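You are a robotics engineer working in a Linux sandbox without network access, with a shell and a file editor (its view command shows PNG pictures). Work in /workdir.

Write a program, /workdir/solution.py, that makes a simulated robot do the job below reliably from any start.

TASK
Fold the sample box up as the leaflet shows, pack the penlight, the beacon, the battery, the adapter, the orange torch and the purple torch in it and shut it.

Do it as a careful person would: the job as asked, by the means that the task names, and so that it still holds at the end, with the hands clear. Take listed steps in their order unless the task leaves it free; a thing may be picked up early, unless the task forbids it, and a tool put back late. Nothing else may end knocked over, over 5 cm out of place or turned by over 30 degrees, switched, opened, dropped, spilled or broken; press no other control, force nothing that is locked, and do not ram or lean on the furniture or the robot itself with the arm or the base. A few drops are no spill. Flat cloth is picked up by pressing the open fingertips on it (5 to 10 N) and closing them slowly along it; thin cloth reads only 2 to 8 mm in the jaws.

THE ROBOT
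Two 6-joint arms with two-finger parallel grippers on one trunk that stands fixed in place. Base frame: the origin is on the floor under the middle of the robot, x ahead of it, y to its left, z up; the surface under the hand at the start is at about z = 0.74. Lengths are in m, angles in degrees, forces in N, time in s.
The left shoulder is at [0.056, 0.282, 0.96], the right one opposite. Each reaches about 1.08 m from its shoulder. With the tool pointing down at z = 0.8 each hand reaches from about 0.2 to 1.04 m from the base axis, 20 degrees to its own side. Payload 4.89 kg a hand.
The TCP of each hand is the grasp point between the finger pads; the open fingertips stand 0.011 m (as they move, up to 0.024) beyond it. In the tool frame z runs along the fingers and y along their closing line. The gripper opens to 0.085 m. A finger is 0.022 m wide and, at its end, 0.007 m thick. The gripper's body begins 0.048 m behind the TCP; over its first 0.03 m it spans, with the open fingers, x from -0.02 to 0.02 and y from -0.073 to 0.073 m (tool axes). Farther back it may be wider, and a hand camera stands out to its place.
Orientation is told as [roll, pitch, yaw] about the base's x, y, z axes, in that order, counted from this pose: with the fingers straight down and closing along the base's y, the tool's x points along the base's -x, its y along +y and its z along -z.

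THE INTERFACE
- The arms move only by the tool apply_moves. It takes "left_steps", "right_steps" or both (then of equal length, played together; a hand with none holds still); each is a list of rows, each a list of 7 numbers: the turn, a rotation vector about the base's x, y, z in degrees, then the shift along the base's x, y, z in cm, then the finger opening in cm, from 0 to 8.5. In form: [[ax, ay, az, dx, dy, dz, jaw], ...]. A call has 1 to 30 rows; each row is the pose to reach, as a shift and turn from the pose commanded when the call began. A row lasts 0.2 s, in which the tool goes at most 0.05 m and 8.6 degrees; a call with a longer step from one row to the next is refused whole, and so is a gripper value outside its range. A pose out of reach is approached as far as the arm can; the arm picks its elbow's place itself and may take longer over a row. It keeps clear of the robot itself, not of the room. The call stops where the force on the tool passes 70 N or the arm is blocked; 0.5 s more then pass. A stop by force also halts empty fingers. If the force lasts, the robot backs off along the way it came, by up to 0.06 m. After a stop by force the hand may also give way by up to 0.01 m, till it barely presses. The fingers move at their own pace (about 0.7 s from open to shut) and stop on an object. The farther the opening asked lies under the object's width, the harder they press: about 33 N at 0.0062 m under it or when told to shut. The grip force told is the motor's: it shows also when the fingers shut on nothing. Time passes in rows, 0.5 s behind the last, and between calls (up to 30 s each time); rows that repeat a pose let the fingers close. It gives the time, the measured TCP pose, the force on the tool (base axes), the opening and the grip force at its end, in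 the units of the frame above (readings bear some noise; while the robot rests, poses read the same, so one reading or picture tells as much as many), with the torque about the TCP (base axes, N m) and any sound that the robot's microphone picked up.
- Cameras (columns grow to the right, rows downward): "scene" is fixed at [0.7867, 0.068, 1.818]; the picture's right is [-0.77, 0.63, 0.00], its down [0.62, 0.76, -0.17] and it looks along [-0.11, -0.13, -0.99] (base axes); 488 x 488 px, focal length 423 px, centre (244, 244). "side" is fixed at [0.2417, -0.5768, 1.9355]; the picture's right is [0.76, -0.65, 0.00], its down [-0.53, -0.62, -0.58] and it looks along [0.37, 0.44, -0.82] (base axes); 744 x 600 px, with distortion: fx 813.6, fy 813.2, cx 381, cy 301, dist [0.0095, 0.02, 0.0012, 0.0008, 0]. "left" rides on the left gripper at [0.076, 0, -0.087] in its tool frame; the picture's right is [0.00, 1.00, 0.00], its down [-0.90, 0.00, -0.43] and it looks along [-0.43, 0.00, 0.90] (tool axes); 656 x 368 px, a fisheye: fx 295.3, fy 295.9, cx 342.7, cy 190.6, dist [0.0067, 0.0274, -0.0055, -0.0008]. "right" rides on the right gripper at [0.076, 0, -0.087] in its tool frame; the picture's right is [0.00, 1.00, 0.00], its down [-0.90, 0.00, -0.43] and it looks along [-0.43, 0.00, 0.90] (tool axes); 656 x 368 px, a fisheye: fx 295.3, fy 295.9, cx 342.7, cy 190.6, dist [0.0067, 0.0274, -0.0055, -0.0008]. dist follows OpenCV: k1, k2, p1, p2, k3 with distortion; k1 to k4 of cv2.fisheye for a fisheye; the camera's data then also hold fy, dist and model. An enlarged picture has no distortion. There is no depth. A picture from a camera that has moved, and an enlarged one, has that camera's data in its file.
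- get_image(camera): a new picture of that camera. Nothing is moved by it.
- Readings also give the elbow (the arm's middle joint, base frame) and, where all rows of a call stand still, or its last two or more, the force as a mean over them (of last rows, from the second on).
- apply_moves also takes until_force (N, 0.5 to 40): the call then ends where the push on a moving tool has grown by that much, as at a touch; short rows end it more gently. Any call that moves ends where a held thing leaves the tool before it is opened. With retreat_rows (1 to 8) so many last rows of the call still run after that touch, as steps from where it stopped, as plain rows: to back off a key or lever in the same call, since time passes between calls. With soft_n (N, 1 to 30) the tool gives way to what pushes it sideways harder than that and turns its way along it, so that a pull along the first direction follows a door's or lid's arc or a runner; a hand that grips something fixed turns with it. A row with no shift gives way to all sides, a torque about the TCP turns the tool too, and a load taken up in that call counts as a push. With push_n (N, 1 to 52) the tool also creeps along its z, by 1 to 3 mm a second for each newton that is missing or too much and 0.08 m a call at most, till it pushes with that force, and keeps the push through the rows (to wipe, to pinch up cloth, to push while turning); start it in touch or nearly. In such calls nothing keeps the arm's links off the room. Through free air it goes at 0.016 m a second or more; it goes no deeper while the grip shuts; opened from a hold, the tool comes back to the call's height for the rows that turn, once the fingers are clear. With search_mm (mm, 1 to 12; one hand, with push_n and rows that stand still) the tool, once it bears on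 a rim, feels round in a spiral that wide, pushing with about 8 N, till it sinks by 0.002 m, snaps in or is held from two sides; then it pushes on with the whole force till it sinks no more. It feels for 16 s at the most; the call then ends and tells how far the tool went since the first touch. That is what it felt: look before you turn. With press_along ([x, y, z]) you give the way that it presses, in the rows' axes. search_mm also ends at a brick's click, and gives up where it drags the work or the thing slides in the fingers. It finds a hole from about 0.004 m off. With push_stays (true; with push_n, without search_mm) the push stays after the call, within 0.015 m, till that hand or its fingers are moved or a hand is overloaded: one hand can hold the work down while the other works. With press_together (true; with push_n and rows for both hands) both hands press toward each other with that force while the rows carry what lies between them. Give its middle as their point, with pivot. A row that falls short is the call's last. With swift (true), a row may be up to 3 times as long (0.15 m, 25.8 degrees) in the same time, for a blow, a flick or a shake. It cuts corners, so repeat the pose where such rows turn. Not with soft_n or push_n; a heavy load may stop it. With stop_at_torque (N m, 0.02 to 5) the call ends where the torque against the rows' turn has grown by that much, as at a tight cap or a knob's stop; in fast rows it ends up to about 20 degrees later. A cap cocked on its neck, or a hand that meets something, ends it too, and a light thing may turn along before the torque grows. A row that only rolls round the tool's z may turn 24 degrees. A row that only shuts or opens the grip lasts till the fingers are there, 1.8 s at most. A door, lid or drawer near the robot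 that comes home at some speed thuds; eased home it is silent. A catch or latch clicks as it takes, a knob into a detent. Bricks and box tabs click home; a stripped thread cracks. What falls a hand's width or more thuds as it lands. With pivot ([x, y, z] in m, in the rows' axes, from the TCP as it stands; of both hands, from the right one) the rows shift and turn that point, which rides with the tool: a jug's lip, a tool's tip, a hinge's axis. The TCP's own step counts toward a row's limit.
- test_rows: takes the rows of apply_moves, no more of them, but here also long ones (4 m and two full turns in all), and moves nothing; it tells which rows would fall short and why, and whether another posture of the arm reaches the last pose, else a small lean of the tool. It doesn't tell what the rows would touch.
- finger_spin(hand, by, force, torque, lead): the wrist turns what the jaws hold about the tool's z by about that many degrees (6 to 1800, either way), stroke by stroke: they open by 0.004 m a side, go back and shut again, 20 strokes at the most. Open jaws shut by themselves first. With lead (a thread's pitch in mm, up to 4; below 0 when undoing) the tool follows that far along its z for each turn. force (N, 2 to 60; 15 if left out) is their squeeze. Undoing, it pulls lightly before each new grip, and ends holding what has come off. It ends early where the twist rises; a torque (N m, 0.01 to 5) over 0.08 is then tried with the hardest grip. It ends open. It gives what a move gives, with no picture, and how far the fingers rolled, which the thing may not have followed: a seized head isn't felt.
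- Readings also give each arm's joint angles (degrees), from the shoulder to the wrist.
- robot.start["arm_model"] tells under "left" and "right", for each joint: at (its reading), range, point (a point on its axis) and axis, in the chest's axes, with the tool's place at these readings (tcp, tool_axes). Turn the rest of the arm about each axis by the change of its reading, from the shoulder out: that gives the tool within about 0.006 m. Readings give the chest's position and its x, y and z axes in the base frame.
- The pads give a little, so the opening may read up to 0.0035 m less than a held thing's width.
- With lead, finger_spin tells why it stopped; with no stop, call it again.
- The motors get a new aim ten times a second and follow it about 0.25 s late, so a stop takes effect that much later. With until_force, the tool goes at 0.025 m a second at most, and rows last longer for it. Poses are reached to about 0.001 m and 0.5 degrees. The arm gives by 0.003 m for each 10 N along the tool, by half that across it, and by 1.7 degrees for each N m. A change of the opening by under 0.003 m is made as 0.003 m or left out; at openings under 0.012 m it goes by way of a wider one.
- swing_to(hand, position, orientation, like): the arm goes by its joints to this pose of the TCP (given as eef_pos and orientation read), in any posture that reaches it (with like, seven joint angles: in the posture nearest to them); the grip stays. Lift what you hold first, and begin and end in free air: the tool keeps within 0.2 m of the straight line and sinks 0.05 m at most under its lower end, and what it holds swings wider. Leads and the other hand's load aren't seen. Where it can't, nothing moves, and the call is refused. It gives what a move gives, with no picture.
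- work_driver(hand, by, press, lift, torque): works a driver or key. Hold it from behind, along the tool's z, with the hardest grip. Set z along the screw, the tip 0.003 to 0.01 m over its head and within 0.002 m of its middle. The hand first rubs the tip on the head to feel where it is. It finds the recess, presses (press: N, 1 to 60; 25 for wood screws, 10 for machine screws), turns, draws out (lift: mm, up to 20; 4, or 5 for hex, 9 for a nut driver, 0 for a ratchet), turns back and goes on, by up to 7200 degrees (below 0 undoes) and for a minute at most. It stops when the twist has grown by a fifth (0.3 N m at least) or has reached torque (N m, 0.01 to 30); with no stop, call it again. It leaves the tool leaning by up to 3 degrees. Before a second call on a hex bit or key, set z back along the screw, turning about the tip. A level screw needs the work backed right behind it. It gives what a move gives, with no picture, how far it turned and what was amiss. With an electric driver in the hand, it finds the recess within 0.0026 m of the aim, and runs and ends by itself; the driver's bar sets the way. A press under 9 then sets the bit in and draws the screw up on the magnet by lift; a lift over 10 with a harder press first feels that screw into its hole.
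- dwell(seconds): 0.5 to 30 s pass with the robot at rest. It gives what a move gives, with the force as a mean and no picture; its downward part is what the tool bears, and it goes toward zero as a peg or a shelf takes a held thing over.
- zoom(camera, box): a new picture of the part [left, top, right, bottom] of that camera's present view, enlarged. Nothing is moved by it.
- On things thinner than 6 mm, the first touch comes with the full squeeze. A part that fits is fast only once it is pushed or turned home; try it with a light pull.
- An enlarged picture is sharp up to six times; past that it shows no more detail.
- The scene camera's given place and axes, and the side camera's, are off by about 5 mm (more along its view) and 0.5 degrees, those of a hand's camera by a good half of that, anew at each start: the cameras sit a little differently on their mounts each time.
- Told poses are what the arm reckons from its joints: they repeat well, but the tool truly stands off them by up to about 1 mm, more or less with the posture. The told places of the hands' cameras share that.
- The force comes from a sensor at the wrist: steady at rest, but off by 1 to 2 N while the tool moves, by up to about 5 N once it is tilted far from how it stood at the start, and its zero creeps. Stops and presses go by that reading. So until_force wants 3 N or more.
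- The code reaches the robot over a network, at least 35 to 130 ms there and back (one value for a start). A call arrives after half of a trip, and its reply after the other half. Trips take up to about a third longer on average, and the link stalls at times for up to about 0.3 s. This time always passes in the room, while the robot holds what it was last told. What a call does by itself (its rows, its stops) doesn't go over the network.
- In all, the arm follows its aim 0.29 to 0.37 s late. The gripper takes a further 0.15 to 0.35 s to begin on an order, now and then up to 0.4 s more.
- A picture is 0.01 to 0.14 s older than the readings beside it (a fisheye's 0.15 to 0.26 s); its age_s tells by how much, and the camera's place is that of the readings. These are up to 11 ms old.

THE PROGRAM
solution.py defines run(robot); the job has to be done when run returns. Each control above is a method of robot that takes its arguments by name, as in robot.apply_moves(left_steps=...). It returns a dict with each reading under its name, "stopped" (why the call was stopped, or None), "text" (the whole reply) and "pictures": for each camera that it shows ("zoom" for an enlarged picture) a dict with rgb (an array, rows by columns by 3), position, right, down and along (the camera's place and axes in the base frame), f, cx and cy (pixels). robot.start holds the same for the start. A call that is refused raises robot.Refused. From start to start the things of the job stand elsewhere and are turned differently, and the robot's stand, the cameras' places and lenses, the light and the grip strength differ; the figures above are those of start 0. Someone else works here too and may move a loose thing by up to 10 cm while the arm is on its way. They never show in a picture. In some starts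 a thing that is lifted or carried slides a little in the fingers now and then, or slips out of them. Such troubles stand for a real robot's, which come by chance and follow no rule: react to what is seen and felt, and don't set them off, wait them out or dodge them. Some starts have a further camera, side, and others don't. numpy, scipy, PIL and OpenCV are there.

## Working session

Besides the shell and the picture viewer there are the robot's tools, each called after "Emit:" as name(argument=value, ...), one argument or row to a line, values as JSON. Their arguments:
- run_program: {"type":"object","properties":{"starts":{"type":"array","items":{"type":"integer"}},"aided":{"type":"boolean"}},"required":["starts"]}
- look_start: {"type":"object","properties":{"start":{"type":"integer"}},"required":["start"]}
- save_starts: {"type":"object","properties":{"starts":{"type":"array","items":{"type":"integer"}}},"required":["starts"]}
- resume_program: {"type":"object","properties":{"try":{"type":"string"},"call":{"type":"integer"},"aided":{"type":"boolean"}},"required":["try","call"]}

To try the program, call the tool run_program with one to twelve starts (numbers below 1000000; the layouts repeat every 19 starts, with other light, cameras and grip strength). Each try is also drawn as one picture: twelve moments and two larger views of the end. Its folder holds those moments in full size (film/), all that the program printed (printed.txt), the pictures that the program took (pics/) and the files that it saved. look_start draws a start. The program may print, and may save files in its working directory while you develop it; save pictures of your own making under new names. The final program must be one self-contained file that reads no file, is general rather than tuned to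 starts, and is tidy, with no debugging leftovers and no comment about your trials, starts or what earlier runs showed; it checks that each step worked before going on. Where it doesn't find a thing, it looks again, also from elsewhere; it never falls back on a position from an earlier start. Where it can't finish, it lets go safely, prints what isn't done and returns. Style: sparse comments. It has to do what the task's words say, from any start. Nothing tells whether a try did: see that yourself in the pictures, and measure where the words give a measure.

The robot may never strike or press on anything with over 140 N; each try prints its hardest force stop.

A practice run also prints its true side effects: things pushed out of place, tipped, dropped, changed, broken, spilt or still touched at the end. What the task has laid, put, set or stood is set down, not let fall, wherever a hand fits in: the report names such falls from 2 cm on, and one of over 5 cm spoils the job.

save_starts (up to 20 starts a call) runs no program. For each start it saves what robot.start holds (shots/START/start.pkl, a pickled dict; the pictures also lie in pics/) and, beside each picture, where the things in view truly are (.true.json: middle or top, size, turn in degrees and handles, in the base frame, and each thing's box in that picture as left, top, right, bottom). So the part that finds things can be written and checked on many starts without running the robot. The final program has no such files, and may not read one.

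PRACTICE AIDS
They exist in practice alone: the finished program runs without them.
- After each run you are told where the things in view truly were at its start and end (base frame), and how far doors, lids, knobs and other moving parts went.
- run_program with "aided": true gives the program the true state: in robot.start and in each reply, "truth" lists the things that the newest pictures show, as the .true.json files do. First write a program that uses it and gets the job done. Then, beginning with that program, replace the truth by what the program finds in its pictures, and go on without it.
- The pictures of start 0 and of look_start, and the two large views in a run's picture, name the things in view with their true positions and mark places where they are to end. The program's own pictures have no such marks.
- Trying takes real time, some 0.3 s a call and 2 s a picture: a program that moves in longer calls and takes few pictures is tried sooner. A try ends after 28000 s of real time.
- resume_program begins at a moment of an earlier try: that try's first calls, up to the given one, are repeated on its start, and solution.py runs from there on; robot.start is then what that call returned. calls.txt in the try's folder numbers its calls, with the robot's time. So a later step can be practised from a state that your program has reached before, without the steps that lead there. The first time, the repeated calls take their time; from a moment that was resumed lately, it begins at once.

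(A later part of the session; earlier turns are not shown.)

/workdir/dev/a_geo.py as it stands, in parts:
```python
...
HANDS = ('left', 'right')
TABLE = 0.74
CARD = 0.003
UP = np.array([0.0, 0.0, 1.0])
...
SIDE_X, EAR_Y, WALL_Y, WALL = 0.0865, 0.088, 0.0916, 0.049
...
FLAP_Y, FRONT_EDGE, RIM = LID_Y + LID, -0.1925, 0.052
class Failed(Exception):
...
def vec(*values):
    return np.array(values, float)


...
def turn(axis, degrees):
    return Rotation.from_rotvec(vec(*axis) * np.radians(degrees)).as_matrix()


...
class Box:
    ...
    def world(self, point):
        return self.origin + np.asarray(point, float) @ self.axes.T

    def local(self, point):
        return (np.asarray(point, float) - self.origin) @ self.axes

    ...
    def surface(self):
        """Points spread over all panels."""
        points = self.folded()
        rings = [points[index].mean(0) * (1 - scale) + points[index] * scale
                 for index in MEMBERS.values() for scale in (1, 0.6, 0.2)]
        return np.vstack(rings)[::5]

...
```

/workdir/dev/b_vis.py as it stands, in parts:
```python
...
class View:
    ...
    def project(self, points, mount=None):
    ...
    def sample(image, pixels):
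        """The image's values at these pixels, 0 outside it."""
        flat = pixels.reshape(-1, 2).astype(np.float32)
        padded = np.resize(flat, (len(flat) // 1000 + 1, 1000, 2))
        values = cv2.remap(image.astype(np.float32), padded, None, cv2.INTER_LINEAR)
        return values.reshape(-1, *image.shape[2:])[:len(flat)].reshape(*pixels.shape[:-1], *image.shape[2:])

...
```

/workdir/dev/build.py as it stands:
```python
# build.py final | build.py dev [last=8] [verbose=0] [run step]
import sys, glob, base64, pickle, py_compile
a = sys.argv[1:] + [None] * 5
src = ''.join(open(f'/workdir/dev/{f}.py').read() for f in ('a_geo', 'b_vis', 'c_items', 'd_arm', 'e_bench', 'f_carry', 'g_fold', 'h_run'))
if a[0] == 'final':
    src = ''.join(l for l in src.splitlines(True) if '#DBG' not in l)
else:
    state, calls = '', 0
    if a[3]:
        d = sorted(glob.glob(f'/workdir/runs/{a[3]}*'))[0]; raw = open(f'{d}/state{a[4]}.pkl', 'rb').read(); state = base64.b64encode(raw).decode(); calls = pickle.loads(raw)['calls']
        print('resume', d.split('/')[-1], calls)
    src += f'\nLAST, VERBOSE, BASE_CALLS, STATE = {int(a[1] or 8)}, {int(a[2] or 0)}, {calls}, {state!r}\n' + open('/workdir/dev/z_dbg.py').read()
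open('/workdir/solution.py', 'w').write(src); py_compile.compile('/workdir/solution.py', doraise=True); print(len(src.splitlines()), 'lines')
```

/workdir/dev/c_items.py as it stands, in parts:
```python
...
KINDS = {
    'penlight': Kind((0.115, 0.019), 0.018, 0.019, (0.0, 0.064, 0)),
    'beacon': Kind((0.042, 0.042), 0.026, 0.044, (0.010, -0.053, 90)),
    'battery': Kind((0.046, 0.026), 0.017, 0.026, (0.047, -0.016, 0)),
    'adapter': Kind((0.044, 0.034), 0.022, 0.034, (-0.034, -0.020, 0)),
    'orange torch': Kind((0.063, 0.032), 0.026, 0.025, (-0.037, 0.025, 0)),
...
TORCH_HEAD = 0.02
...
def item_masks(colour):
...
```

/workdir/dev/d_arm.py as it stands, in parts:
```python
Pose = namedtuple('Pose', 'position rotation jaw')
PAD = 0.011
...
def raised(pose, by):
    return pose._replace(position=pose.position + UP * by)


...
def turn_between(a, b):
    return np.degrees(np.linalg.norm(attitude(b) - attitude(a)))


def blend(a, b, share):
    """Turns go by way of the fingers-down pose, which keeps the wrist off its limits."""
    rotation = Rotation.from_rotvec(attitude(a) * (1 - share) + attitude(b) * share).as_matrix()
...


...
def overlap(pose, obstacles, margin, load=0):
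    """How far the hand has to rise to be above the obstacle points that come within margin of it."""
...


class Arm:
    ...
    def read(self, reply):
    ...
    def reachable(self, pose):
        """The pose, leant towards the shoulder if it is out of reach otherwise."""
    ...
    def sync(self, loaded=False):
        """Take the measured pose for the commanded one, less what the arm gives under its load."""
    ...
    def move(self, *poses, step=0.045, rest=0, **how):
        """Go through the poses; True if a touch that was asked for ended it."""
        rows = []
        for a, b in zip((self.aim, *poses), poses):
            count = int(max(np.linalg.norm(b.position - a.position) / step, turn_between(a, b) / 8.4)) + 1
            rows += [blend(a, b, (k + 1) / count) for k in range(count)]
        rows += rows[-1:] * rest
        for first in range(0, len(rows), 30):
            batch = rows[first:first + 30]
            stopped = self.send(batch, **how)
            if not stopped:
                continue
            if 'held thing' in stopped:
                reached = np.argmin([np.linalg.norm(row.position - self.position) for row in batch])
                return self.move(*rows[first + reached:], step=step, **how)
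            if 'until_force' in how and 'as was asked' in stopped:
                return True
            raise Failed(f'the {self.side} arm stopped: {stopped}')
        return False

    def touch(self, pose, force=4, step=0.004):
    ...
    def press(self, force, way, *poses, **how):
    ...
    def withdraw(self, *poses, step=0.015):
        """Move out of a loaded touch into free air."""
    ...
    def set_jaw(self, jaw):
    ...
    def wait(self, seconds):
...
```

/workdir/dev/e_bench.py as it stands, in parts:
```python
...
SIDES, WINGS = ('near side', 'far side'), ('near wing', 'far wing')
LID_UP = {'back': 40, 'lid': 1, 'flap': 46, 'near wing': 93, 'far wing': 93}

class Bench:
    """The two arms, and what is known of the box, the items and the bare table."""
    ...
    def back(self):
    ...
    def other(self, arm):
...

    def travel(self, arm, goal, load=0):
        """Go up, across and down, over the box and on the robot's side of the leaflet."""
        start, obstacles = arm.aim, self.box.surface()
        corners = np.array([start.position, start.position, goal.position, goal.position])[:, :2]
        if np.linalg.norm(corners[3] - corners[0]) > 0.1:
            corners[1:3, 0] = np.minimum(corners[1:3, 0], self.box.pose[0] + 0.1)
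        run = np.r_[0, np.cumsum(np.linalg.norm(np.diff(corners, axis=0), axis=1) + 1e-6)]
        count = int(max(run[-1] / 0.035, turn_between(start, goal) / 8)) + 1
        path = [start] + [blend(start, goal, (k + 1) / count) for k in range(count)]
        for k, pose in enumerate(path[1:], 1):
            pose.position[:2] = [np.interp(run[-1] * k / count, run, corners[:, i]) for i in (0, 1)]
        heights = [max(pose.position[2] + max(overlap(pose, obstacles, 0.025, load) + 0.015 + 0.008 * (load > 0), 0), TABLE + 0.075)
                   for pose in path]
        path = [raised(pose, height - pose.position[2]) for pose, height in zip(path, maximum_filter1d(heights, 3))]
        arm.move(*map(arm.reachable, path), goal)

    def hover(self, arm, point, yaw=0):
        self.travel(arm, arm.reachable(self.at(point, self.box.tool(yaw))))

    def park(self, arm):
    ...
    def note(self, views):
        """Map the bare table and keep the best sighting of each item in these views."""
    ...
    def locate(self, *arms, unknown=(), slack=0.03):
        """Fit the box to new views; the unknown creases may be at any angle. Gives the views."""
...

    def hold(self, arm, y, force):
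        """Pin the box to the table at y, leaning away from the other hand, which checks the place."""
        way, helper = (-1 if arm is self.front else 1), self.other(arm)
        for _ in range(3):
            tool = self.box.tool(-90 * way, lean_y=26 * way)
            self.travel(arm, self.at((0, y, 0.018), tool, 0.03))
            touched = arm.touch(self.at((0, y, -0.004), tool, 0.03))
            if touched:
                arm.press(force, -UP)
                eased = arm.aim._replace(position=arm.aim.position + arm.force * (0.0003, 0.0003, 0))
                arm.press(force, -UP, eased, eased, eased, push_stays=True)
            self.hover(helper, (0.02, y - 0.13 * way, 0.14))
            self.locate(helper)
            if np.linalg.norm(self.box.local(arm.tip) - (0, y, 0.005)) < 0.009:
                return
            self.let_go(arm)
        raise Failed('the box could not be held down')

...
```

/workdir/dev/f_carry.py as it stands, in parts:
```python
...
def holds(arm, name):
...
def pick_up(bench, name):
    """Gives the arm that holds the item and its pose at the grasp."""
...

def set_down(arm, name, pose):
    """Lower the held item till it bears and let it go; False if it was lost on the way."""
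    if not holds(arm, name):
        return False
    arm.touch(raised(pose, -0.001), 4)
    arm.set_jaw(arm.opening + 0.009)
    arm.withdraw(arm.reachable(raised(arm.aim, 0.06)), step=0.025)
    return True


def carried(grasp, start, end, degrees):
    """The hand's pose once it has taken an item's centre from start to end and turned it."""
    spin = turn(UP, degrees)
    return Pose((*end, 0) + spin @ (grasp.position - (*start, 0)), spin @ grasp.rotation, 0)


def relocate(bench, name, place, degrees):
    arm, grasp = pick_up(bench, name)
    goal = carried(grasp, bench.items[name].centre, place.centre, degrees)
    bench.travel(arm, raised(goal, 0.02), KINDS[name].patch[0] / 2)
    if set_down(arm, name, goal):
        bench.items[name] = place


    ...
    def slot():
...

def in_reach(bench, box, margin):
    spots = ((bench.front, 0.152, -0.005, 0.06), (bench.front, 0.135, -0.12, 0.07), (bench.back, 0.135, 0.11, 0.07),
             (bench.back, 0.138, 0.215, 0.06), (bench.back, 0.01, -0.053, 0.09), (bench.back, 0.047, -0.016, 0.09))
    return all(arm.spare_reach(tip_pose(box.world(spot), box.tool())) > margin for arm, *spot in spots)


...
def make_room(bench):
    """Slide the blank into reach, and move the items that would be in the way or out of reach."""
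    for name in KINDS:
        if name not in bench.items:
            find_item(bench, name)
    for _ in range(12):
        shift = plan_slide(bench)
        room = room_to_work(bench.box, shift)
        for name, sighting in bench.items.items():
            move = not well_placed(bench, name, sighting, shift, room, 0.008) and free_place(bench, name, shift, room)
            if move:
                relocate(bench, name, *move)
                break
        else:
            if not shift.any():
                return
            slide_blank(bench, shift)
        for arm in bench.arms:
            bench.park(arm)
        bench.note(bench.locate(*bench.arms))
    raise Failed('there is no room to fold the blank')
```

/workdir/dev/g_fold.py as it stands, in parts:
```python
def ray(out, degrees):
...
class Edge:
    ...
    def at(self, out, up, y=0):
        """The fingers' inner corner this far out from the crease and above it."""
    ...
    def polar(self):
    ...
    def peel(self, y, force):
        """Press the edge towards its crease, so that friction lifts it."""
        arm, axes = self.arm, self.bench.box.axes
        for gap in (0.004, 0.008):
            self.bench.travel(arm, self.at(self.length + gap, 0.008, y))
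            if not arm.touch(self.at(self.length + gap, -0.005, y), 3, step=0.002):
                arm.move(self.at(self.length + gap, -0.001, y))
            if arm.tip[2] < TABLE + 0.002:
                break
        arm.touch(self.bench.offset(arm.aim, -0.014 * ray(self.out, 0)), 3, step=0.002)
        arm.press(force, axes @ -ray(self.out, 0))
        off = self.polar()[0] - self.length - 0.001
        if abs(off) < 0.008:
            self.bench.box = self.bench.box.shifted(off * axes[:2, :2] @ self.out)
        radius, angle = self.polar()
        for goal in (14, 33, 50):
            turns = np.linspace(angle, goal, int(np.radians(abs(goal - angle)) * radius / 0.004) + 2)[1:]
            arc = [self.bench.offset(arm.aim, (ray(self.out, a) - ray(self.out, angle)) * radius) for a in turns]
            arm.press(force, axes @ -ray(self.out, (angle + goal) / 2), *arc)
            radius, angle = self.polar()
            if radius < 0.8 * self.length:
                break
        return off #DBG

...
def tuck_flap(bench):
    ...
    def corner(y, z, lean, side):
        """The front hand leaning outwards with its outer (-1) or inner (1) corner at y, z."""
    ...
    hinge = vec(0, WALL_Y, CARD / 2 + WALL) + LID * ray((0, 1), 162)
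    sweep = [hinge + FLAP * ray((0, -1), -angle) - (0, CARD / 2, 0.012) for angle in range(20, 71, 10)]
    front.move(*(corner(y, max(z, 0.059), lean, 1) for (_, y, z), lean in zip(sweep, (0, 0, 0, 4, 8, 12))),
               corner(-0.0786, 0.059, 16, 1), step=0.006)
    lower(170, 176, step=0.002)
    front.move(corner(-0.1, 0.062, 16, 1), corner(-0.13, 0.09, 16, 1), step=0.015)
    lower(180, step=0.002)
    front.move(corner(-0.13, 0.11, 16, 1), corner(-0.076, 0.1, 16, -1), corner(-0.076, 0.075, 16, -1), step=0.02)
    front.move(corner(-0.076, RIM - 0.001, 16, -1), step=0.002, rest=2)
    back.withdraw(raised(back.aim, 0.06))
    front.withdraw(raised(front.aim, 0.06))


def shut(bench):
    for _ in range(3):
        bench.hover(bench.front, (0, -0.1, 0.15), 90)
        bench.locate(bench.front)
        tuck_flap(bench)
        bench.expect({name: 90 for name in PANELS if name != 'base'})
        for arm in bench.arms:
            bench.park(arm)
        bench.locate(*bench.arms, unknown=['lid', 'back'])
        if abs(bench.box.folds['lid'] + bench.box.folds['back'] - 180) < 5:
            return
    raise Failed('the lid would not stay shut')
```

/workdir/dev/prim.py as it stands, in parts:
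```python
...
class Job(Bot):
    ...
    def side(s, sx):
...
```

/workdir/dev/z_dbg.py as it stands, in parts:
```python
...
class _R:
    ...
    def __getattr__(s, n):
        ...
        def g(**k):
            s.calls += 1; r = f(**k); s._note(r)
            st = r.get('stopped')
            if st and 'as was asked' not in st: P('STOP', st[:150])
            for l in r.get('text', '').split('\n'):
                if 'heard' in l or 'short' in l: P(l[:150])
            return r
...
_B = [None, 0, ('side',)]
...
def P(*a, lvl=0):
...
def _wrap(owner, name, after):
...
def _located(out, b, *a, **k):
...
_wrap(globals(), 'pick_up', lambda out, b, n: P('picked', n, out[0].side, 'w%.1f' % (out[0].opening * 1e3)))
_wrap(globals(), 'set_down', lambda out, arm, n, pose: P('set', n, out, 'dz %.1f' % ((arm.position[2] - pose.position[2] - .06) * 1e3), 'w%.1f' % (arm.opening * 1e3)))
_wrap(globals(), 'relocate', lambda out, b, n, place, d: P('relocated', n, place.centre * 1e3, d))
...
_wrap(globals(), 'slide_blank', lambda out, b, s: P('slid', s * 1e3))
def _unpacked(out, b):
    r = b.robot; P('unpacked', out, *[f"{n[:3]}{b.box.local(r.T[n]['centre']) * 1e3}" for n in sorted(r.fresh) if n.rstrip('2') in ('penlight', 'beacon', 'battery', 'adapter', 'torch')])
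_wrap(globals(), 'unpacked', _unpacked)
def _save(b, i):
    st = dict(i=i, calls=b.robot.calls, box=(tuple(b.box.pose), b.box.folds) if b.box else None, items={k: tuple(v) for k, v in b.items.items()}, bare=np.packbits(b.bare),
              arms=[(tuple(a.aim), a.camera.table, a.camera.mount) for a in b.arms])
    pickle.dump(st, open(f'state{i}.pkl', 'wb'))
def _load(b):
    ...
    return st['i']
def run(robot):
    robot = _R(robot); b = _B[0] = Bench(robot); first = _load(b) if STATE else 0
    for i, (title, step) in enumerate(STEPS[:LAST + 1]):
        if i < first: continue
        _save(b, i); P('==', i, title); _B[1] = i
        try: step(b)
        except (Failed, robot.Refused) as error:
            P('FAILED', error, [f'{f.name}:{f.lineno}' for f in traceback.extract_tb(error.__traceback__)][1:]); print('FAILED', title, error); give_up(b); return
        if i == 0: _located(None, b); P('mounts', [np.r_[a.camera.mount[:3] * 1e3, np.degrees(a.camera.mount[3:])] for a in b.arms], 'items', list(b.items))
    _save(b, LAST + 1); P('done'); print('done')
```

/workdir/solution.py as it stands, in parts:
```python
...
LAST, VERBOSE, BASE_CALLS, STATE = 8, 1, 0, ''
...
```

```bash
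cd /workdir/dev; for r in 049_start12 049_start3 049_start5; do python3 lg.py $r 245 245 | grep -B7 "peel edge" | cut -c1-110 | sed 's/ o \[.*//; s/until_force/U/'; done
```

```text
[95 153s] l 8 tip [-151.3 -6. 9.3] f [0.2 -0.3 0.3]
[96 155s] l 7 tip [-151. -5.5 1.5] f [-0.8 0.4 1.8] U
[97 156s] l 8 tip [-147.9 -5.4 1.3] f [0.5 -0. 0.7] U
[98 158s] l 5 tip [-144.2 -5.5 1.5] f [-18.6 -1.2 6. ] push
[99 160s] l 4 tip [-144. -5.7 10.7] f [-16.7 -0.3 -0.8] push
[100 162s] l 5 tip [-135.7 -5.3 29.8] f [-19.5 -1.7 6.3] push
[101 163s] l 3 tip [-125.5 -5.4 40.8] f [-16.2 -2.4 12.6] push
[101 163s] peel edge -3.3 end -0.8/55
--
[107 187s] l 10 tip [150.8 -4.8 10. ] f [-0.2 0. 0.3]
[108 189s] l 7 tip [150.7 -5. 1.9] f [0. 0.1 1.2] U
[109 190s] l 8 tip [149. -4.9 1.9] f [0.3 -0.3 -0.1] U
[110 192s] l 5 tip [146.8 -5.9 3.8] f [19.9 0.5 -0.1] push
[111 194s] l 3 tip [145.5 -6.3 12.8] f [19.5 -0.5 -0.9] push
[112 195s] l 5 tip [136.6 -6.3 31.9] f [17.1 -2. 6.3] push
[113 197s] l 3 tip [127.8 -6.1 40.8] f [16.1 -1.1 12.1] push
[113 197s] peel edge -0.6 end 0.6/52
--
[168 359s] l 14 tip [0.2 -207.6 9.5] f [0.2 -0. 0.3]
[169 361s] l 7 tip [-0.1 -207.3 1.6] f [-0.6 0. 1.4] U
[170 362s] l 8 tip [0.2 -204.5 1.4] f [-0.4 -1. 0.6] U
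[171 364s] l 5 tip [0.2 -204.5 1.4] f [1.5 -8.4 0.5] push
[172 366s] l 7 tip [0.4 -200.9 26.2] f [-1. -6.8 0.4] push
[173 368s] l 9 tip [0.3 -185.8 56.5] f [-0.2 -6.2 2. ] push
[174 371s] l 8 tip [0.5 -163. 75.8] f [-0.5 -4.4 1.3] push
[174 371s] peel edge -0.0 end -5.2/51
--
[193 419s] r 7 tip [136.1 215.5 9.3] f [-0.5 0.3 0.1]
[194 421s] r 7 tip [137. 214.9 0.2] f [-0.1 1. 0.8] U
[195 422s] r 8 tip [133.2 214.9 0.2] f [0.3 0.6 0.2] U
[196 424s] r 5 tip [132.6 215.2 3.3] f [19.9 -1.6 0.6] push
[197 426s] r 3 tip [132.9 215.5 10. ] f [22.2 -2.5 -0.8] push
[198 427s] r 4 tip [124.4 215.5 27.4] f [15.9 -2. 6.7] push
[199 428s] r 2 tip [114.3 216.1 28.4] f [7.9 0.7 4.1] push
[199 428s] peel edge -1.4 end -5.7/52
--
[205 452s] r 10 tip [-137.8 214.6 9.1] f [-0.4 0.5 0.2]
[206 454s] r 7 tip [-137. 214.5 0.3] f [-0.4 1.1 1.1] U
[207 455s] r 8 tip [-135.5 214.3 0.3] f [0.4 0.6 0.4] U
[208 457s] r 5 tip [-131.9 214.4 0.5] f [-18.8 2.7 5.8] push
[209 458s] r 3 tip [-131.6 214.7 7.9] f [-18.2 0.5 -1.3] push
[210 460s] r 5 tip [-122.6 214.6 25.2] f [-16.5 2.5 4.7] push
[211 461s] r 2 tip [-113.2 213.8 30. ] f [-8.2 0.5 3.9] push
[211 461s] peel edge -2.1 end -5.1/55
--
[217 486s] r 14 tip [0.4 369. 9.3] f [-0.2 0.6 0.1]
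[218 488s] r 7 tip [0.1 369. 0.3] f [-0.8 0.4 1.1] U
[219 490s] r 8 tip [0.4 364.4 0.4] f [-1.3 2.2 1.2] U
[220 491s] r 5 tip [0.3 364.1 0.3] f [-2.8 21.3 1.7] push
[221 493s] r 3 tip [0.3 363.5 11.6] f [0.9 19.9 0.8] push
[222 494s] r 4 tip [0.5 356.5 26.5] f [-2.2 17.2 7.7] push
[223 496s] r 3 tip [0.7 348.9 33.8] f [-6.2 15.5 13.8] push
[223 496s] peel edge -1.4 end 0.5/53
[76 120s] r 8 tip [-150.4 -4.6 9.5] f [-0.2 0.1 -0.2]
[77 122s] r 7 tip [-150.3 -5. 0.3] f [-1.5 -0.3 1.4] U
[78 123s] r 7 tip [-149.9 -5.1 0.4] f [1.1 0.2 0.7] U
[79 124s] r 5 tip [-143. -5.1 0.6] f [-18.5 1.1 5.9] push
[80 126s] r 4 tip [-145.9 -5.1 10.4] f [-18.5 -1. -0.7] push
[81 128s] r 5 tip [-135.2 -5.1 31. ] f [-16.5 0. 5.4] push
[82 129s] r 3 tip [-126. -4.9 40.1] f [-15. -0.9 11. ] push
[82 129s] peel edge -4.5 end -1.0/54
--
[88 154s] r 10 tip [150.6 -4.4 9.3] f [-0.4 0.4 -0.5]
[89 156s] r 7 tip [150.9 -4.6 0.3] f [-0.5 -0.3 0.7] U
[90 157s] r 7 tip [147.7 -4.8 0.6] f [0.1 -0.1 0.1] U
[91 159s] r 5 tip [146.3 -5.4 2.6] f [19.7 0. -0.2] push
[92 160s] r 3 tip [145.3 -5.8 13. ] f [20.2 0.4 -0.8] push
[93 162s] r 5 tip [136.4 -5.9 30.9] f [16. -1. 6.] push
[94 163s] r 3 tip [126.3 -5.5 39.5] f [13.7 -1.1 10.9] push
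[94 163s] peel edge -1.2 end -1.3/53
--
[149 322s] r 14 tip [-0.7 -208.3 9.8] f [-0.1 -0.4 -0.1]
[150 324s] r 7 tip [-0. -208.1 0.2] f [-0.8 -0.3 0.6] U
[151 325s] r 8 tip [-0.3 -204.1 0.2] f [0.5 -1.9 0.4] U
[152 327s] r 5 tip [-0.2 -203.9 0.3] f [0.7 -6.2 -0.1] push
[153 329s] r 7 tip [-0.2 -200.7 26.3] f [-0.4 -7.6 0.2] push
[154 332s] r 9 tip [-0. -185.6 55.9] f [-0.1 -6.3 1.4] push
[155 334s] r 8 tip [-0.2 -162.1 74.5] f [0.4 -3.9 1.1] push
[155 334s] peel edge -0.6 end -6.7/51
--
[174 384s] l 7 tip [136.8 214.9 9.5] f [0.1 -0.4 1. ]
[175 386s] l 7 tip [137. 214.6 0.6] f [-0.3 -0.2 1.9] U
[176 388s] l 8 tip [133.8 214.7 0.7] f [0.6 -0.3 0.1] U
[177 389s] l 5 tip [133.3 215.3 2.7] f [22.2 -3.6 -0.6] push
[178 391s] l 3 tip [132.7 215.2 10.2] f [19.4 -3.2 -1.4] push
[179 392s] l 4 tip [124.3 215. 27.1] f [17. -2.1 7.3] push
[180 393s] l 2 tip [113.9 215.1 28.1] f [8.1 -0.9 4.3] push
[180 393s] peel edge -0.7 end -6.2/52
--
[186 417s] l 10 tip [-137.5 215.1 9.3] f [0.2 -0.4 0.7]
[187 419s] l 7 tip [-137.5 214.9 0.5] f [-0.7 -0.3 2.6] U
[188 420s] l 8 tip [-136.6 214.8 0.4] f [1.7 -0.3 1.4] U
[189 422s] l 5 tip [-131.4 215.1 0.8] f [-18.5 -0.7 5.2] push
[190 424s] l 3 tip [-132. 215.7 7.9] f [-17.8 -0.8 -1.1] push
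[191 425s] l 5 tip [-122.9 215.5 26.2] f [-17.1 3. 6.3] push
[192 426s] l 2 tip [-114.8 214.9 31. ] f [-10. -0.1 5.9] push
[192 426s] peel edge -2.6 end -3.3/54
--
[198 451s] l 14 tip [0.6 368.9 10. ] f [-0.2 -0.8 0.9]
[199 453s] l 7 tip [0. 368.7 0.5] f [0.1 0.2 2.6] U
[200 455s] l 8 tip [0.5 365. 0.3] f [-1. 0.5 1.5] U
[201 456s] l 5 tip [0.6 364.4 0.7] f [0.5 19.9 1.9] push
[202 458s] l 3 tip [0.5 363.6 11.4] f [1.4 21.4 1.4] push
[203 459s] l 4 tip [0.6 356.6 26.2] f [-1.3 16.3 8.6] push
[204 461s] l 3 tip [0.4 348.9 33.9] f [-2.8 13.5 13. ] push
[204 461s] peel edge -1.1 end 0.6/53
[96 154s] r 8 tip [-150.6 -4.9 9.2] f [0.1 0.1 0.7]
[97 156s] r 7 tip [-150.3 -4.6 0.7] f [1.3 0.4 2.5] U
[98 157s] r 7 tip [-148.3 -5.2 0.6] f [0.9 -0.7 1.7] U
[99 159s] r 5 tip [-144.7 -5.2 0.9] f [-18.3 -1.5 4.7] push
[100 160s] r 4 tip [-145.6 -5.5 11.8] f [-21. -1.2 0.1] push
[101 162s] r 5 tip [-137.3 -5.2 30.1] f [-17.3 -2.1 5.8] push
[102 164s] r 4 tip [-122.7 -4.9 38. ] f [-7.7 2.1 3.9] push
[102 164s] peel edge -2.8 end -4.6/55
--
[108 188s] r 10 tip [150.8 -5.3 9.3] f [0.5 0.4 0.6]
[109 190s] r 7 tip [151. -4.7 0.8] f [-0.6 0.4 0.5] U
[110 191s] r 7 tip [146.2 -4.9 0.7] f [0.3 0.3 0.6] U
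[111 193s] r 5 tip [145.5 -5.4 3.1] f [19.1 2.6 1.1] push
[112 194s] r 3 tip [145.3 -5.4 13.7] f [20.1 4. 0.3] push
[113 196s] r 5 tip [136.8 -5.9 31. ] f [17. 0.8 6.8] push
[114 197s] r 3 tip [123.2 -5.9 34.3] f [7.4 0. 4.3] push
[114 197s] peel edge -2.0 end -7.4/52
--
[169 353s] r 14 tip [-0. -207. 9.3] f [-0.1 0.3 0.3]
[170 355s] r 7 tip [-0.5 -207.5 0.8] f [-1.1 -1.1 2. ] U
[171 356s] r 7 tip [0.4 -205.4 0.7] f [-0.5 0.5 1.8] U
[172 358s] r 5 tip [0.2 -204.7 1. ] f [-1.5 -9. 2.5] push
[173 360s] r 7 tip [0.6 -201.5 24.9] f [-0.3 -5.1 -0.2] push
[174 363s] r 9 tip [0.5 -185.2 57. ] f [-0.7 -5.9 1.9] push
[175 365s] r 7 tip [0.4 -163.7 76.8] f [0.3 -4.4 2. ] push
[175 365s] peel edge 0.2 end -3.9/51
--
[194 414s] l 11 tip [136.6 214.8 9.5] f [-0.7 -0.1 -0.3]
[195 416s] l 7 tip [137.2 215.1 0.9] f [-0.5 0. 0.6] U
[196 417s] l 8 tip [136.4 214.9 1.7] f [-0.9 -0.4 0.3] U
[197 418s] l 5 tip [135.3 215.9 2.8] f [18.9 1.5 0.4] push
[198 420s] l 3 tip [132.4 216.4 11.2] f [19.1 3. -1.5] push
[199 421s] l 4 tip [118.5 214.9 21.2] f [-0.7 -0.1 0.2] push
[200 422s] l 2 tip [105.2 214.9 17.8] f [-0.5 0. -0.2] push
[200 422s] peel edge 1.3 end -19.6/53
```

```bash
cd /workdir/dev; python3 - <<'EOF'
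import re
def sub(f, a, b):
    s = open(f).read(); assert s.count(a) == 1, (f, a, s.count(a)); open(f, 'w').write(s.replace(a, b))
def between(f, a, b, new):
    s = open(f).read(); i = s.index(a); j = s.index(b, i) if b else len(s); open(f, 'w').write(s[:i] + new + s[j:])

between('e_bench.py', '    def travel(', '    def hover(', '''    def way(self, arm):
        """The side of the box, along its y, that this arm works from."""
        return -1 if arm is self.front else 1

    def route(self, arm, goal):
        """Poses on the way to the goal that pass the other hand, and the leaflet on the robot's side."""
        corners = np.array([arm.aim.position] * 2 + [goal.position] * 2)
        off_blank = (abs(self.box.local(corners)[:, :2] - (0, 0.05)) > (0.17, 0.37)).any()
        if off_blank and np.linalg.norm((corners[3] - corners[0])[:2]) > 0.1:
            corners[1:3, 0] = np.minimum(corners[1:3, 0], self.box.pose[0] + 0.1)
        run = np.r_[0, np.cumsum(np.linalg.norm(np.diff(corners[:, :2], axis=0), axis=1) + 1e-6)]
        count = int(max(run[-1] / 0.035, turn_between(arm.aim, goal) / 8)) + 1
        path, way = [blend(arm.aim, goal, k / count) for k in range(count + 1)], self.way(arm)
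        for k, pose in enumerate(path[1:-1], 1):
            pose.position[:2] = [np.interp(run[-1] * k / count, run, corners[:, i]) for i in (0, 1)]
            x, y, _ = (pose.position - self.other(arm).tip) @ self.box.axes
            if abs(x) < 0.125:
                path[k] = self.offset(pose, (0, way * max(0, 0.1 - way * y), 0))
        return path

    def travel(self, arm, goal, load=0):
        """Go up, across and down; load is the half length of what the hand holds."""
        path, obstacles, margin = self.route(arm, goal), self.box.surface(), 0.023 if load else 0.015
        heights = [pose.position[2] + max(overlap(pose, obstacles, 0.025, load) + margin, 0) for pose in path]
        heights = np.maximum(maximum_filter1d(heights, 3), TABLE + 0.075)
        arm.move(*(arm.reachable(raised(pose, height - pose.position[2])) for pose, height in zip(path, heights)), goal)

''')
sub('e_bench.py', "way, helper = (-1 if arm is self.front else 1), self.other(arm)", "way, helper = self.way(arm), self.other(arm)")

between('f_carry.py', 'def set_down(', 'def carried(', '''def set_down(arm, name, pose, leeway=0.012):
    """Lower the held item till it bears and let it go; it is kept if it bears too high. True if it is down."""
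    for force in (4, 10):
        if holds(arm, name) and arm.position[2] > pose.position[2] + 0.004:
            arm.touch(raised(pose, -0.001), force)
    down = holds(arm, name) and arm.position[2] < pose.position[2] + leeway
    if down:
        arm.set_jaw(arm.opening + 0.009)
    arm.withdraw(arm.reachable(raised(arm.aim, 0.06)), step=0.025)
    return down


''')
between('f_carry.py', 'def relocate(', 'def in_reach(', '''def put_on_table(bench, arm, name, pose, leeway=0.012):
    if not holds(arm, name):
        return False
    bench.travel(arm, arm.reachable(raised(pose._replace(jaw=0), 0.03)), KINDS[name].patch[0] / 2)
    return set_down(arm, name, pose._replace(jaw=0), leeway)


def relocate(bench, name, place, degrees):
    arm, grasp = pick_up(bench, name)
    if put_on_table(bench, arm, name, carried(grasp, bench.items[name].centre, place.centre, degrees)):
        bench.items[name] = place
    else:
        put_on_table(bench, arm, name, grasp, leeway=1)


''')
open('f_pack.py', 'w').write('''

FLOOR_CELL = 0.0015
FLOOR = np.moveaxis(np.mgrid[-56:57, -56:57, 2:3][..., 0], 0, -1) * FLOOR_CELL


def survey_box(bench, arm):
    """The items that are seen in the box, and a map of what is taken of its floor."""
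    bench.park(bench.other(arm))
    taken, seen = np.ones(FLOOR.shape[:2], bool), set()
    for x, y in ((0.03, -0.03), (0.09, 0.02)):
        bench.hover(arm, (x, y, 0.16))
        view, = bench.locate(arm)
        floor = bench.box.world(FLOOR)
        taken &= view.sample(view.card, view.project(floor)) < 0.5
        for name, mask in item_masks(view.sample(view.colour, view.project(floor + UP * 0.012))).items():
            if mask.sum() * FLOOR_CELL ** 2 > 0.3 * np.prod(KINDS[name].patch):
                seen.add(name)
    survey_box.taken = taken #DBG
    return seen, taken


def footprint(name, x, y, yaw):
    """The floor cells that an item and the opened fingers round it need."""
    kind = KINDS[name]
    along, across = np.moveaxis(abs((FLOOR - (x, y, 0)) @ turn(UP, yaw)), -1, 0)[:2]
    if name == 'beacon':
        body = np.hypot(along, across) < kind.width / 2 + 0.002
    else:
        body = (along < kind.patch[0] / 2 + 0.002) & (across < kind.patch[1] / 2 + 0.002)
    prongs = (name == 'adapter') & (along < 0.038) & (across < 0.009)
    fingers = (abs(along - TORCH_HEAD * ('torch' in name)) < PAD) & (across < kind.width / 2 + 0.011)
    return (body | prongs | fingers).astype(np.float32)


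def choose_slot(name, taken, later):
    """The item's own slot or, where something lies there, the nearest one that leaves room for the later items."""
    kind, options = KINDS[name], []
    claims = taken + 0.2 * sum(footprint(other, *KINDS[other].slot) for other in later)
    detour = np.linalg.norm(FLOOR[..., :2] - kind.slot[:2], axis=-1)
    for yaw in (0, 90):
        along, across = np.moveaxis(abs(FLOOR @ turn(UP, yaw)), -1, 0)[:2]
        fits = (along < 0.076 - kind.patch[0] / 2 - 0.016 * (name == 'adapter')) & (across < 0.055 - kind.width / 2)
        fits |= (detour < 0.003) & (yaw == kind.slot[2])
        clash = cv2.filter2D(claims.astype(np.float32), -1, footprint(name, 0, 0, yaw), borderType=cv2.BORDER_CONSTANT)
        cost = np.where(fits, clash + 2500 * np.minimum(detour, 0.02) + 200 * detour + 20 * (yaw != kind.slot[2]), np.inf)
        options.append((cost.min(), *FLOOR.reshape(-1, 3)[cost.argmin(), :2], yaw))
    return min(options)[1:]


def put_in_box(bench, name, slot, leeway):
    """Gives the arm that carried the item. What can't be set down in its slot is put back."""
    kind, (x, y, yaw) = KINDS[name], slot
    arm, grasp = pick_up(bench, name)
    offset = vec(*bench.items[name].centre, TABLE + kind.height / 2) - grasp.position
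    ahead, _, below = offset @ grasp.rotation

    def goal():
        tool = bench.box.tool(-yaw * bench.way(arm))
        return Pose(bench.box.world((x, y, CARD + kind.height / 2 + below)) - tool[:, 0] * ahead, tool, 0)

    bench.travel(arm, arm.reachable(raised(goal(), 0.08)), kind.patch[0] / 2)
    if holds(arm, name):
        bench.locate(*bench.arms)
        bench.travel(arm, raised(goal(), 0.03), kind.patch[0] / 2)
        if not set_down(arm, name, goal(), leeway):
            put_on_table(bench, arm, name, grasp, leeway=1)
    return arm


def pack(bench):
    arm, tries = bench.front, dict.fromkeys(KINDS, 0)
    while True:
        packed, taken = survey_box(bench, arm)
        missing = [name for name in KINDS if name not in packed]
        if not missing:
            return
        name = missing[0]
        tries[name] += 1
        if tries[name] > 5:
            raise Failed(f'the {name} would not go into the box')
        headroom = WALL - CARD - KINDS[name].height
        arm = put_in_box(bench, name, choose_slot(name, taken, missing[1:]), 0.012 if tries[name] < 3 else headroom)
''')
sub('build.py', "'f_carry', 'g_fold'", "'f_carry', 'f_pack', 'g_fold'")

between('g_fold.py', "        for gap in (0.004, 0.008):", "        off = self.polar()", '''        for gap in (0.004, 0.009):
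            self.bench.travel(arm, self.at(self.length + gap, 0.008, y))
            if not arm.touch(self.at(self.length + gap, -0.005, y), 3, step=0.002):
                arm.move(self.at(self.length + gap, -0.001, y))
            if arm.tip[2] < TABLE + 0.0022:
                break
        arm.touch(self.bench.offset(arm.aim, -0.014 * ray(self.out, 0)), 3, step=0.002)
        # pulling towards the robot makes the fingertips rise, so that pull is aimed downwards
        arm.press(force, axes @ -ray(self.out, 18 * (self.out[0] > 0)))
''')
sub('g_fold.py', "if abs(bench.box.folds['lid'] + bench.box.folds['back'] - 180) < 5:", "if bench.box.folds['lid'] + bench.box.folds['back'] > 176:")
sub('g_fold.py', "corner(-0.076, RIM - 0.001, 16, -1)", "corner(-0.076, RIM, 16, -1)")
open('h_run.py', 'w').write('''

# what is done, by which function, and the creases that it leaves at any angle when it is broken off
STEPS = (
    ('finding the blank', find_blank, ()),
    ('making room', make_room, ()),
    ('folding up the sides', fold_sides, SIDES),
    ('folding in the ears', fold_ears, EARS),
    ('rolling the front wall', roll_front_wall, ('front', 'top', 'inner')),
    ('creasing the wings and the flap', crease_lid, (*WINGS, 'flap')),
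    ('raising the back wall and the lid', raise_lid, ('back',)),
    ('packing', pack, ()),
    ('shutting the box', shut, ('back', 'lid')),
)


def release(bench):
    """Set down what is held and draw the hands back, the one that pins the box last."""
    for arm in sorted(bench.arms, key=lambda arm: arm.force[2]):
        try:
            arm.wait(0.5)
            arm.sync()
            if arm.aim.jaw == 0 and arm.opening > 0.012:
                arm.touch(raised(arm.aim, TABLE + 0.02 - arm.position[2]))
            if arm.aim.jaw == 0 and arm.opening > 0.0015:
                arm.set_jaw(arm.opening + 0.012)
            arm.withdraw(arm.reachable(arm.aim._replace(position=arm.aim.position - 0.07 * arm.rotation[:, 2])))
        except (Failed, bench.robot.Refused) as error:
            print(error)


def carry_out(bench, step, creases):
    """Do a step, starting it afresh after trouble; True if it got done."""
    for attempt in range(3):
        try:
            if attempt and bench.box:
                bench.review(creases)
            step(bench)
            return True
        except (Failed, bench.robot.Refused) as error:
            print(f'Trouble: {error}')
            release(bench)
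    return False


def run(robot):
    bench = Bench(robot)
    for index, (_, step, creases) in enumerate(STEPS):
        if not carry_out(bench, step, creases):
            print('Not done:', '; '.join(title for title, *_ in STEPS[index:]))
            return
    print('The box is folded, packed and shut.')
''')
sub('e_bench.py', "LID_UP =", "EARS = ('near front ear', 'far front ear', 'near back ear', 'far back ear')\nLID_UP =")
sub('e_bench.py', "    def hold(self", '''    def review(self, unknown=()):
        """Look the box and the items over from both sides."""
        for arm in self.arms:
            self.park(arm)
        self.note(self.locate(*self.arms, unknown=unknown))

    def hold(self''')
sub('f_carry.py', '''        for arm in bench.arms:
            bench.park(arm)
        bench.note(bench.locate(*bench.arms))
''', '''        bench.review()
''')
sub('g_fold.py', '''        for arm in bench.arms:
            bench.park(arm)
        bench.locate(*bench.arms, unknown=['lid', 'back'])
''', '''        bench.review(['lid', 'back'])
''')

between('z_dbg.py', 'def _unpacked(', 'def _save(', '''def _survey(out, b, arm):
    r = b.robot; n = r.calls
    cv2.imwrite(f'floor{n:03d}.png', out[1].astype(np.uint8) * 255)
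    P('survey', ''.join(k[0] if k[0] in 'ao' else k[:2] for k in KINDS if k in out[0]), *[f"{n[:3]}{np.round(b.box.local(r.T[n]['centre']) * 1e3).astype(int)}" for n in sorted(r.fresh) if n.rstrip('2') in ('penlight', 'beacon', 'battery', 'adapter', 'torch') and max(abs(b.box.local(r.T[n]['centre'])[:2])) < 0.1 and _new(n, r.T[n]['centre'])])
_seen = {}
def _new(n, c):
    n = n.rstrip('2'); old = _seen.setdefault(n, []); new = all(np.linalg.norm(np.subtract(c, o)) > 0.004 for o in old); old.append(c); return new
_wrap(globals(), 'survey_box', _survey)
_wrap(globals(), 'choose_slot', lambda out, n, *a: (max(abs(np.subtract(out, KINDS[n].slot))) > 0.003) and P('slot', n, np.multiply(out, (1e3, 1e3, 1))))
''')
sub('z_dbg.py', "lambda out, arm, n, pose: P('set'", "lambda out, arm, n, pose, *a: P('set'")
sub('z_dbg.py', "P('STOP', st[:150])", "P('STOP', st[:150], *[_B[0].box.local(r[h + '_eef_pos']) * 1e3 for h in HANDS if h in st and _B[0].box])")
between('z_dbg.py', 'def run(robot):', None, '''def _traced(step):
    def g(b):
        try: step(b)
        except (Failed, b.robot.Refused) as error:
            P('FAILED', error, [f'{f.name}:{f.lineno}' for f in traceback.extract_tb(error.__traceback__)][1:]); raise
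    return g
def run(robot):
    robot = _R(robot); b = _B[0] = Bench(robot); first = _load(b) if STATE else 0
    for i, (title, step, creases) in enumerate(STEPS[:LAST + 1]):
        if i < first: continue
        _save(b, i); P('==', i, title); _B[1] = i
        if not carry_out(b, _traced(step), creases): print('FAILED', title); return
        if i == 0: _located(None, b); P('mounts', [np.r_[a.camera.mount[:3] * 1e3, np.degrees(a.camera.mount[3:])] for a in b.arms], 'missing', [k for k in KINDS if k not in b.items])
    _save(b, LAST + 1); P('done'); print('done')
''')
EOF
python3 build.py dev 8 1 049_start3 7; nproc; free -g | head -2
```

```text
resume 049_start3 242
1414 lines
2
               total        used        free      shared  buff/cache   available
Mem:               3           0           3           0           0           3
```

```bash
cd /workdir/dev; cat > t9.py <<'EOF'
import sys; sys.path.insert(0,'/workdir')
from solution import *
def body(name,x,y,yaw,m=0.003):
    k=KINDS[name]; al,ac=np.moveaxis(abs((FLOOR-(x,y,0))@turn(UP,yaw)),-1,0)[:2]
    if name=='beacon': return np.hypot(al,ac)<.022+m
    return ((al<k.patch[0]/2+m)&(ac<k.patch[1]/2+m))|((name=='adapter')&(al<.038)&(ac<.009))
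import time
for first in (None,(0.0,0.0,30),(0.0,0.04,0)):
    taken=np.zeros(FLOOR.shape[:2],bool); names=list(KINDS); out=[]
    for i,n in enumerate(names):
        t=time.process_time(); s=first if first and i==0 else choose_slot(n,taken,names[i+1:]); 
        out.append(f'{n[:3]} {np.round(np.multiply(s,(1e3,1e3,1)))} clash {(footprint(n,*s)*taken).sum():.0f}/{(body(n,*s,0)*taken).sum():.0f}'); taken|=body(n,*s)
    print(*out,sep='\n'); print(time.process_time()-t)
EOF
python3 t9.py
```

```text
pen [ 0. 64.  0.] clash 0/0
bea [ 10. -52.  90.] clash 0/0
bat [ 46. -16.   0.] clash 0/0
ada [-34. -21.   0.] clash 3/3
ora [-38.  26.   0.] clash 0/0
pur [38. 26.  0.] clash 0/0
0.004480700000000004Traceback (most recent call last):
  File "/workdir/dev/t9.py", line 11, in <module>
    t=time.process_time(); s=first if first and i==0 else choose_slot(n,taken,names[i+1:]);
                                                          ~~~~~~~~~~~^^^^^^^^^^^^^^^^^^^^^
  File "/workdir/solution.py", line 1348, in g
    out = f(*a, **k); after(out, *a, **k); return out
                      ~~~~~^^^^^^^^^^^^^^
  File "/workdir/solution.py", line 1391, in <lambda>
    _wrap(globals(), 'choose_slot', lambda out, n, *a: (max(abs(np.subtract(out, KINDS[n].slot))) > 0.003) and P('slot', n, np.multiply(out, (1e3, 1e3, 1))))
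                                                                                                               ~^^^^^^^^^^^^^^^^^^^^^^^^^^^^^^^^^^^^^^^^^^^^
  File "/workdir/solution.py", line 1338, in P
    line = f'[{_B[0].robot.calls} {_B[0].robot.t:.0f}s] ' + ' '.join(map(str, a))
               ^^^^^^^^^^^
AttributeError: 'NoneType' object has no attribute 'robot'
```

```bash
cd /workdir/dev; sed -i 's/^from solution import \*/import solution; solution.P=lambda *a,**k:None\nfrom solution import */; s/for first in (None,/for first in (/' t9.py; python3 t9.py
```

```text
pen [ 0.  0. 30.] clash 0/0
bea [ 10. -52.  90.] clash 0/0
bat [ 46. -16.   0.] clash 0/0
ada [-20.  38.   0.] clash 0/0
ora [-44. -42.   0.] clash 237/121
pur [44. 42.  0.] clash 272/161
0.009609370000000006
pen [ 0. 40.  0.] clash 0/0
bea [ 10. -52.  90.] clash 0/0
bat [ 46. -16.   0.] clash 0/0
ada [-34. -21.   0.] clash 3/3
ora [-44.  16.   0.] clash 284/96
pur [24. 10.  0.] clash 268/69
0.004401299999999941
```

Emit:
resume_program(
  try="049_start3",
  call=242,
  aided=true,
)

```text
start 3: the program ran to its end; ended at 926 s after 226 calls; force stops 3, the hardest at 86 N; side effects: none; picture: runs/050_start3/film.png
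truly, at the start (base frame, m): sample box middle [0.706, -0.067, 0.741], turned 10.0 degrees; penlight middle [0.785, 0.412, 0.749], turned -69.0 degrees; sample box inside top [0.706, -0.066, 0.743], turned 10.0 degrees; beacon middle [0.911, 0.068, 0.753], turned 17.0 degrees; battery middle [0.951, 0.232, 0.748], turned -19.0 degrees; adapter middle [0.958, -0.056, 0.751], turned 109.0 degrees; torch middle [0.641, -0.299, 0.751], turned -34.0 degrees; torch middle [0.847, -0.324, 0.751], turned 33.0 degrees; sample box left front ear middle [0.617, -0.202, 0.741], turned to -0.0 degrees (shut 90.0, open 0.0); sample box inner wall middle [0.735, -0.237, 0.741], turned to 0.0 degrees (shut 90.0, open 0.0); sample box wall top middle [0.731, -0.209, 0.741], turned to -0.0 degrees (shut 90.0, open 0.0); sample box front wall middle [0.726, -0.182, 0.741], turned to -0.0 degrees (shut 90.0, open 0.0); sample box lid flap middle [0.648, 0.261, 0.741], turned to 0.0 degrees (shut 90.0, open 0.0); sample box left side middle [0.596, -0.087, 0.741], turned to 0.0 degrees (shut 90.0, open 0.0); sample box lid middle [0.667, 0.156, 0.741], turned to 0.0 degrees (shut 90.0, open 0.0); sample box right lid wing middle [0.766, 0.177, 0.741], turned to 0.0 degrees (shut 90.0, open 0.0)
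truly, at the end (base frame, m): sample box middle [0.717, -0.061, 0.741], turned 10.0 degrees; penlight middle [0.703, -0.001, 0.752], turned 17.0 degrees; sample box inside top [0.717, -0.06, 0.743], turned 10.0 degrees; beacon middle [0.737, -0.113, 0.756], turned -64.0 degrees; battery middle [0.766, -0.072, 0.751], turned 9.0 degrees; adapter middle [0.692, -0.089, 0.754], turned 10.0 degrees; torch middle [0.673, -0.043, 0.754], turned 11.0 degrees; torch middle [0.748, -0.033, 0.754], turned 13.0 degrees; sample box lid flap middle [0.709, -0.019, 0.954], turned to 37.9 degrees (shut 90.0, open 0.0); sample box wall top middle [0.733, -0.148, 0.791], turned to 88.8 degrees (shut 90.0, open 0.0); sample box lid middle [0.701, 0.027, 0.862], turned to 56.8 degrees (shut 90.0, open 0.0); sample box front wall middle [0.734, -0.152, 0.766], turned to 89.4 degrees (shut 90.0, open 0.0); sample box inner wall middle [0.732, -0.145, 0.767], turned to 90.4 degrees (shut 90.0, open 0.0); sample box left front ear middle [0.676, -0.159, 0.766], turned to 89.6 degrees (shut 90.0, open 0.0); sample box right front ear middle [0.79, -0.138, 0.766], turned to 89.6 degrees (shut 90.0, open 0.0); sample box right lid wing middle [0.785, 0.024, 0.859], turned to 87.5 degrees (shut 90.0, open 0.0)
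truly, parts that move: sample box left front ear turns from 90 (shut) to 0 (open) degrees: -0 at the start, -74.6 to 150.8 on the way, 89.6 at the end; sample box inner wall turns from 90 (shut) to 0 (open) degrees: 0 at the start, 0 to 105 on the way, 90.4 at the end; sample box wall top turns from 90 (shut) to 0 (open) degrees: -0 at the start, -0 to 97.6 on the way, 88.8 at the end; sample box front wall turns from 90 (shut) to 0 (open) degrees: -0 at the start, -0 to 90.5 on the way, 89.4 at the end; sample box lid flap turns from 90 (shut) to 0 (open) degrees: 0 at the start, 0 to 90.2 on the way, 37.9 at the end; sample box left side turns from 90 (shut) to 0 (open) degrees: 0 at the start, 0 to 159.6 on the way, 89.2 at the end; sample box lid turns from 90 (shut) to 0 (open) degrees: 0 at the start, -0.4 to 90.4 on the way, 56.8 at the end; sample box right lid wing turns from 90 (shut) to 0 (open) degrees: 0 at the start, 0 to 154.8 on the way, 87.5 at the end
Trouble: the left arm stopped: stopped in row 11 (left hand): the force on the tool passed its limit at 83 N (the readings are from after the stop); the commanded pose is now the measured one
Trouble: the left arm stopped: stopped in row 9 (left hand): the force on the tool passed its limit at 86 N (the readings are from after the stop); the commanded pose is now the measured one
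Trouble: the left arm stopped: stopped in row 9 (left hand): the force on the tool passed its limit at 82 N (the readings are from after the stop); the commanded pose is now the measured one
FAILED shutting the box
```

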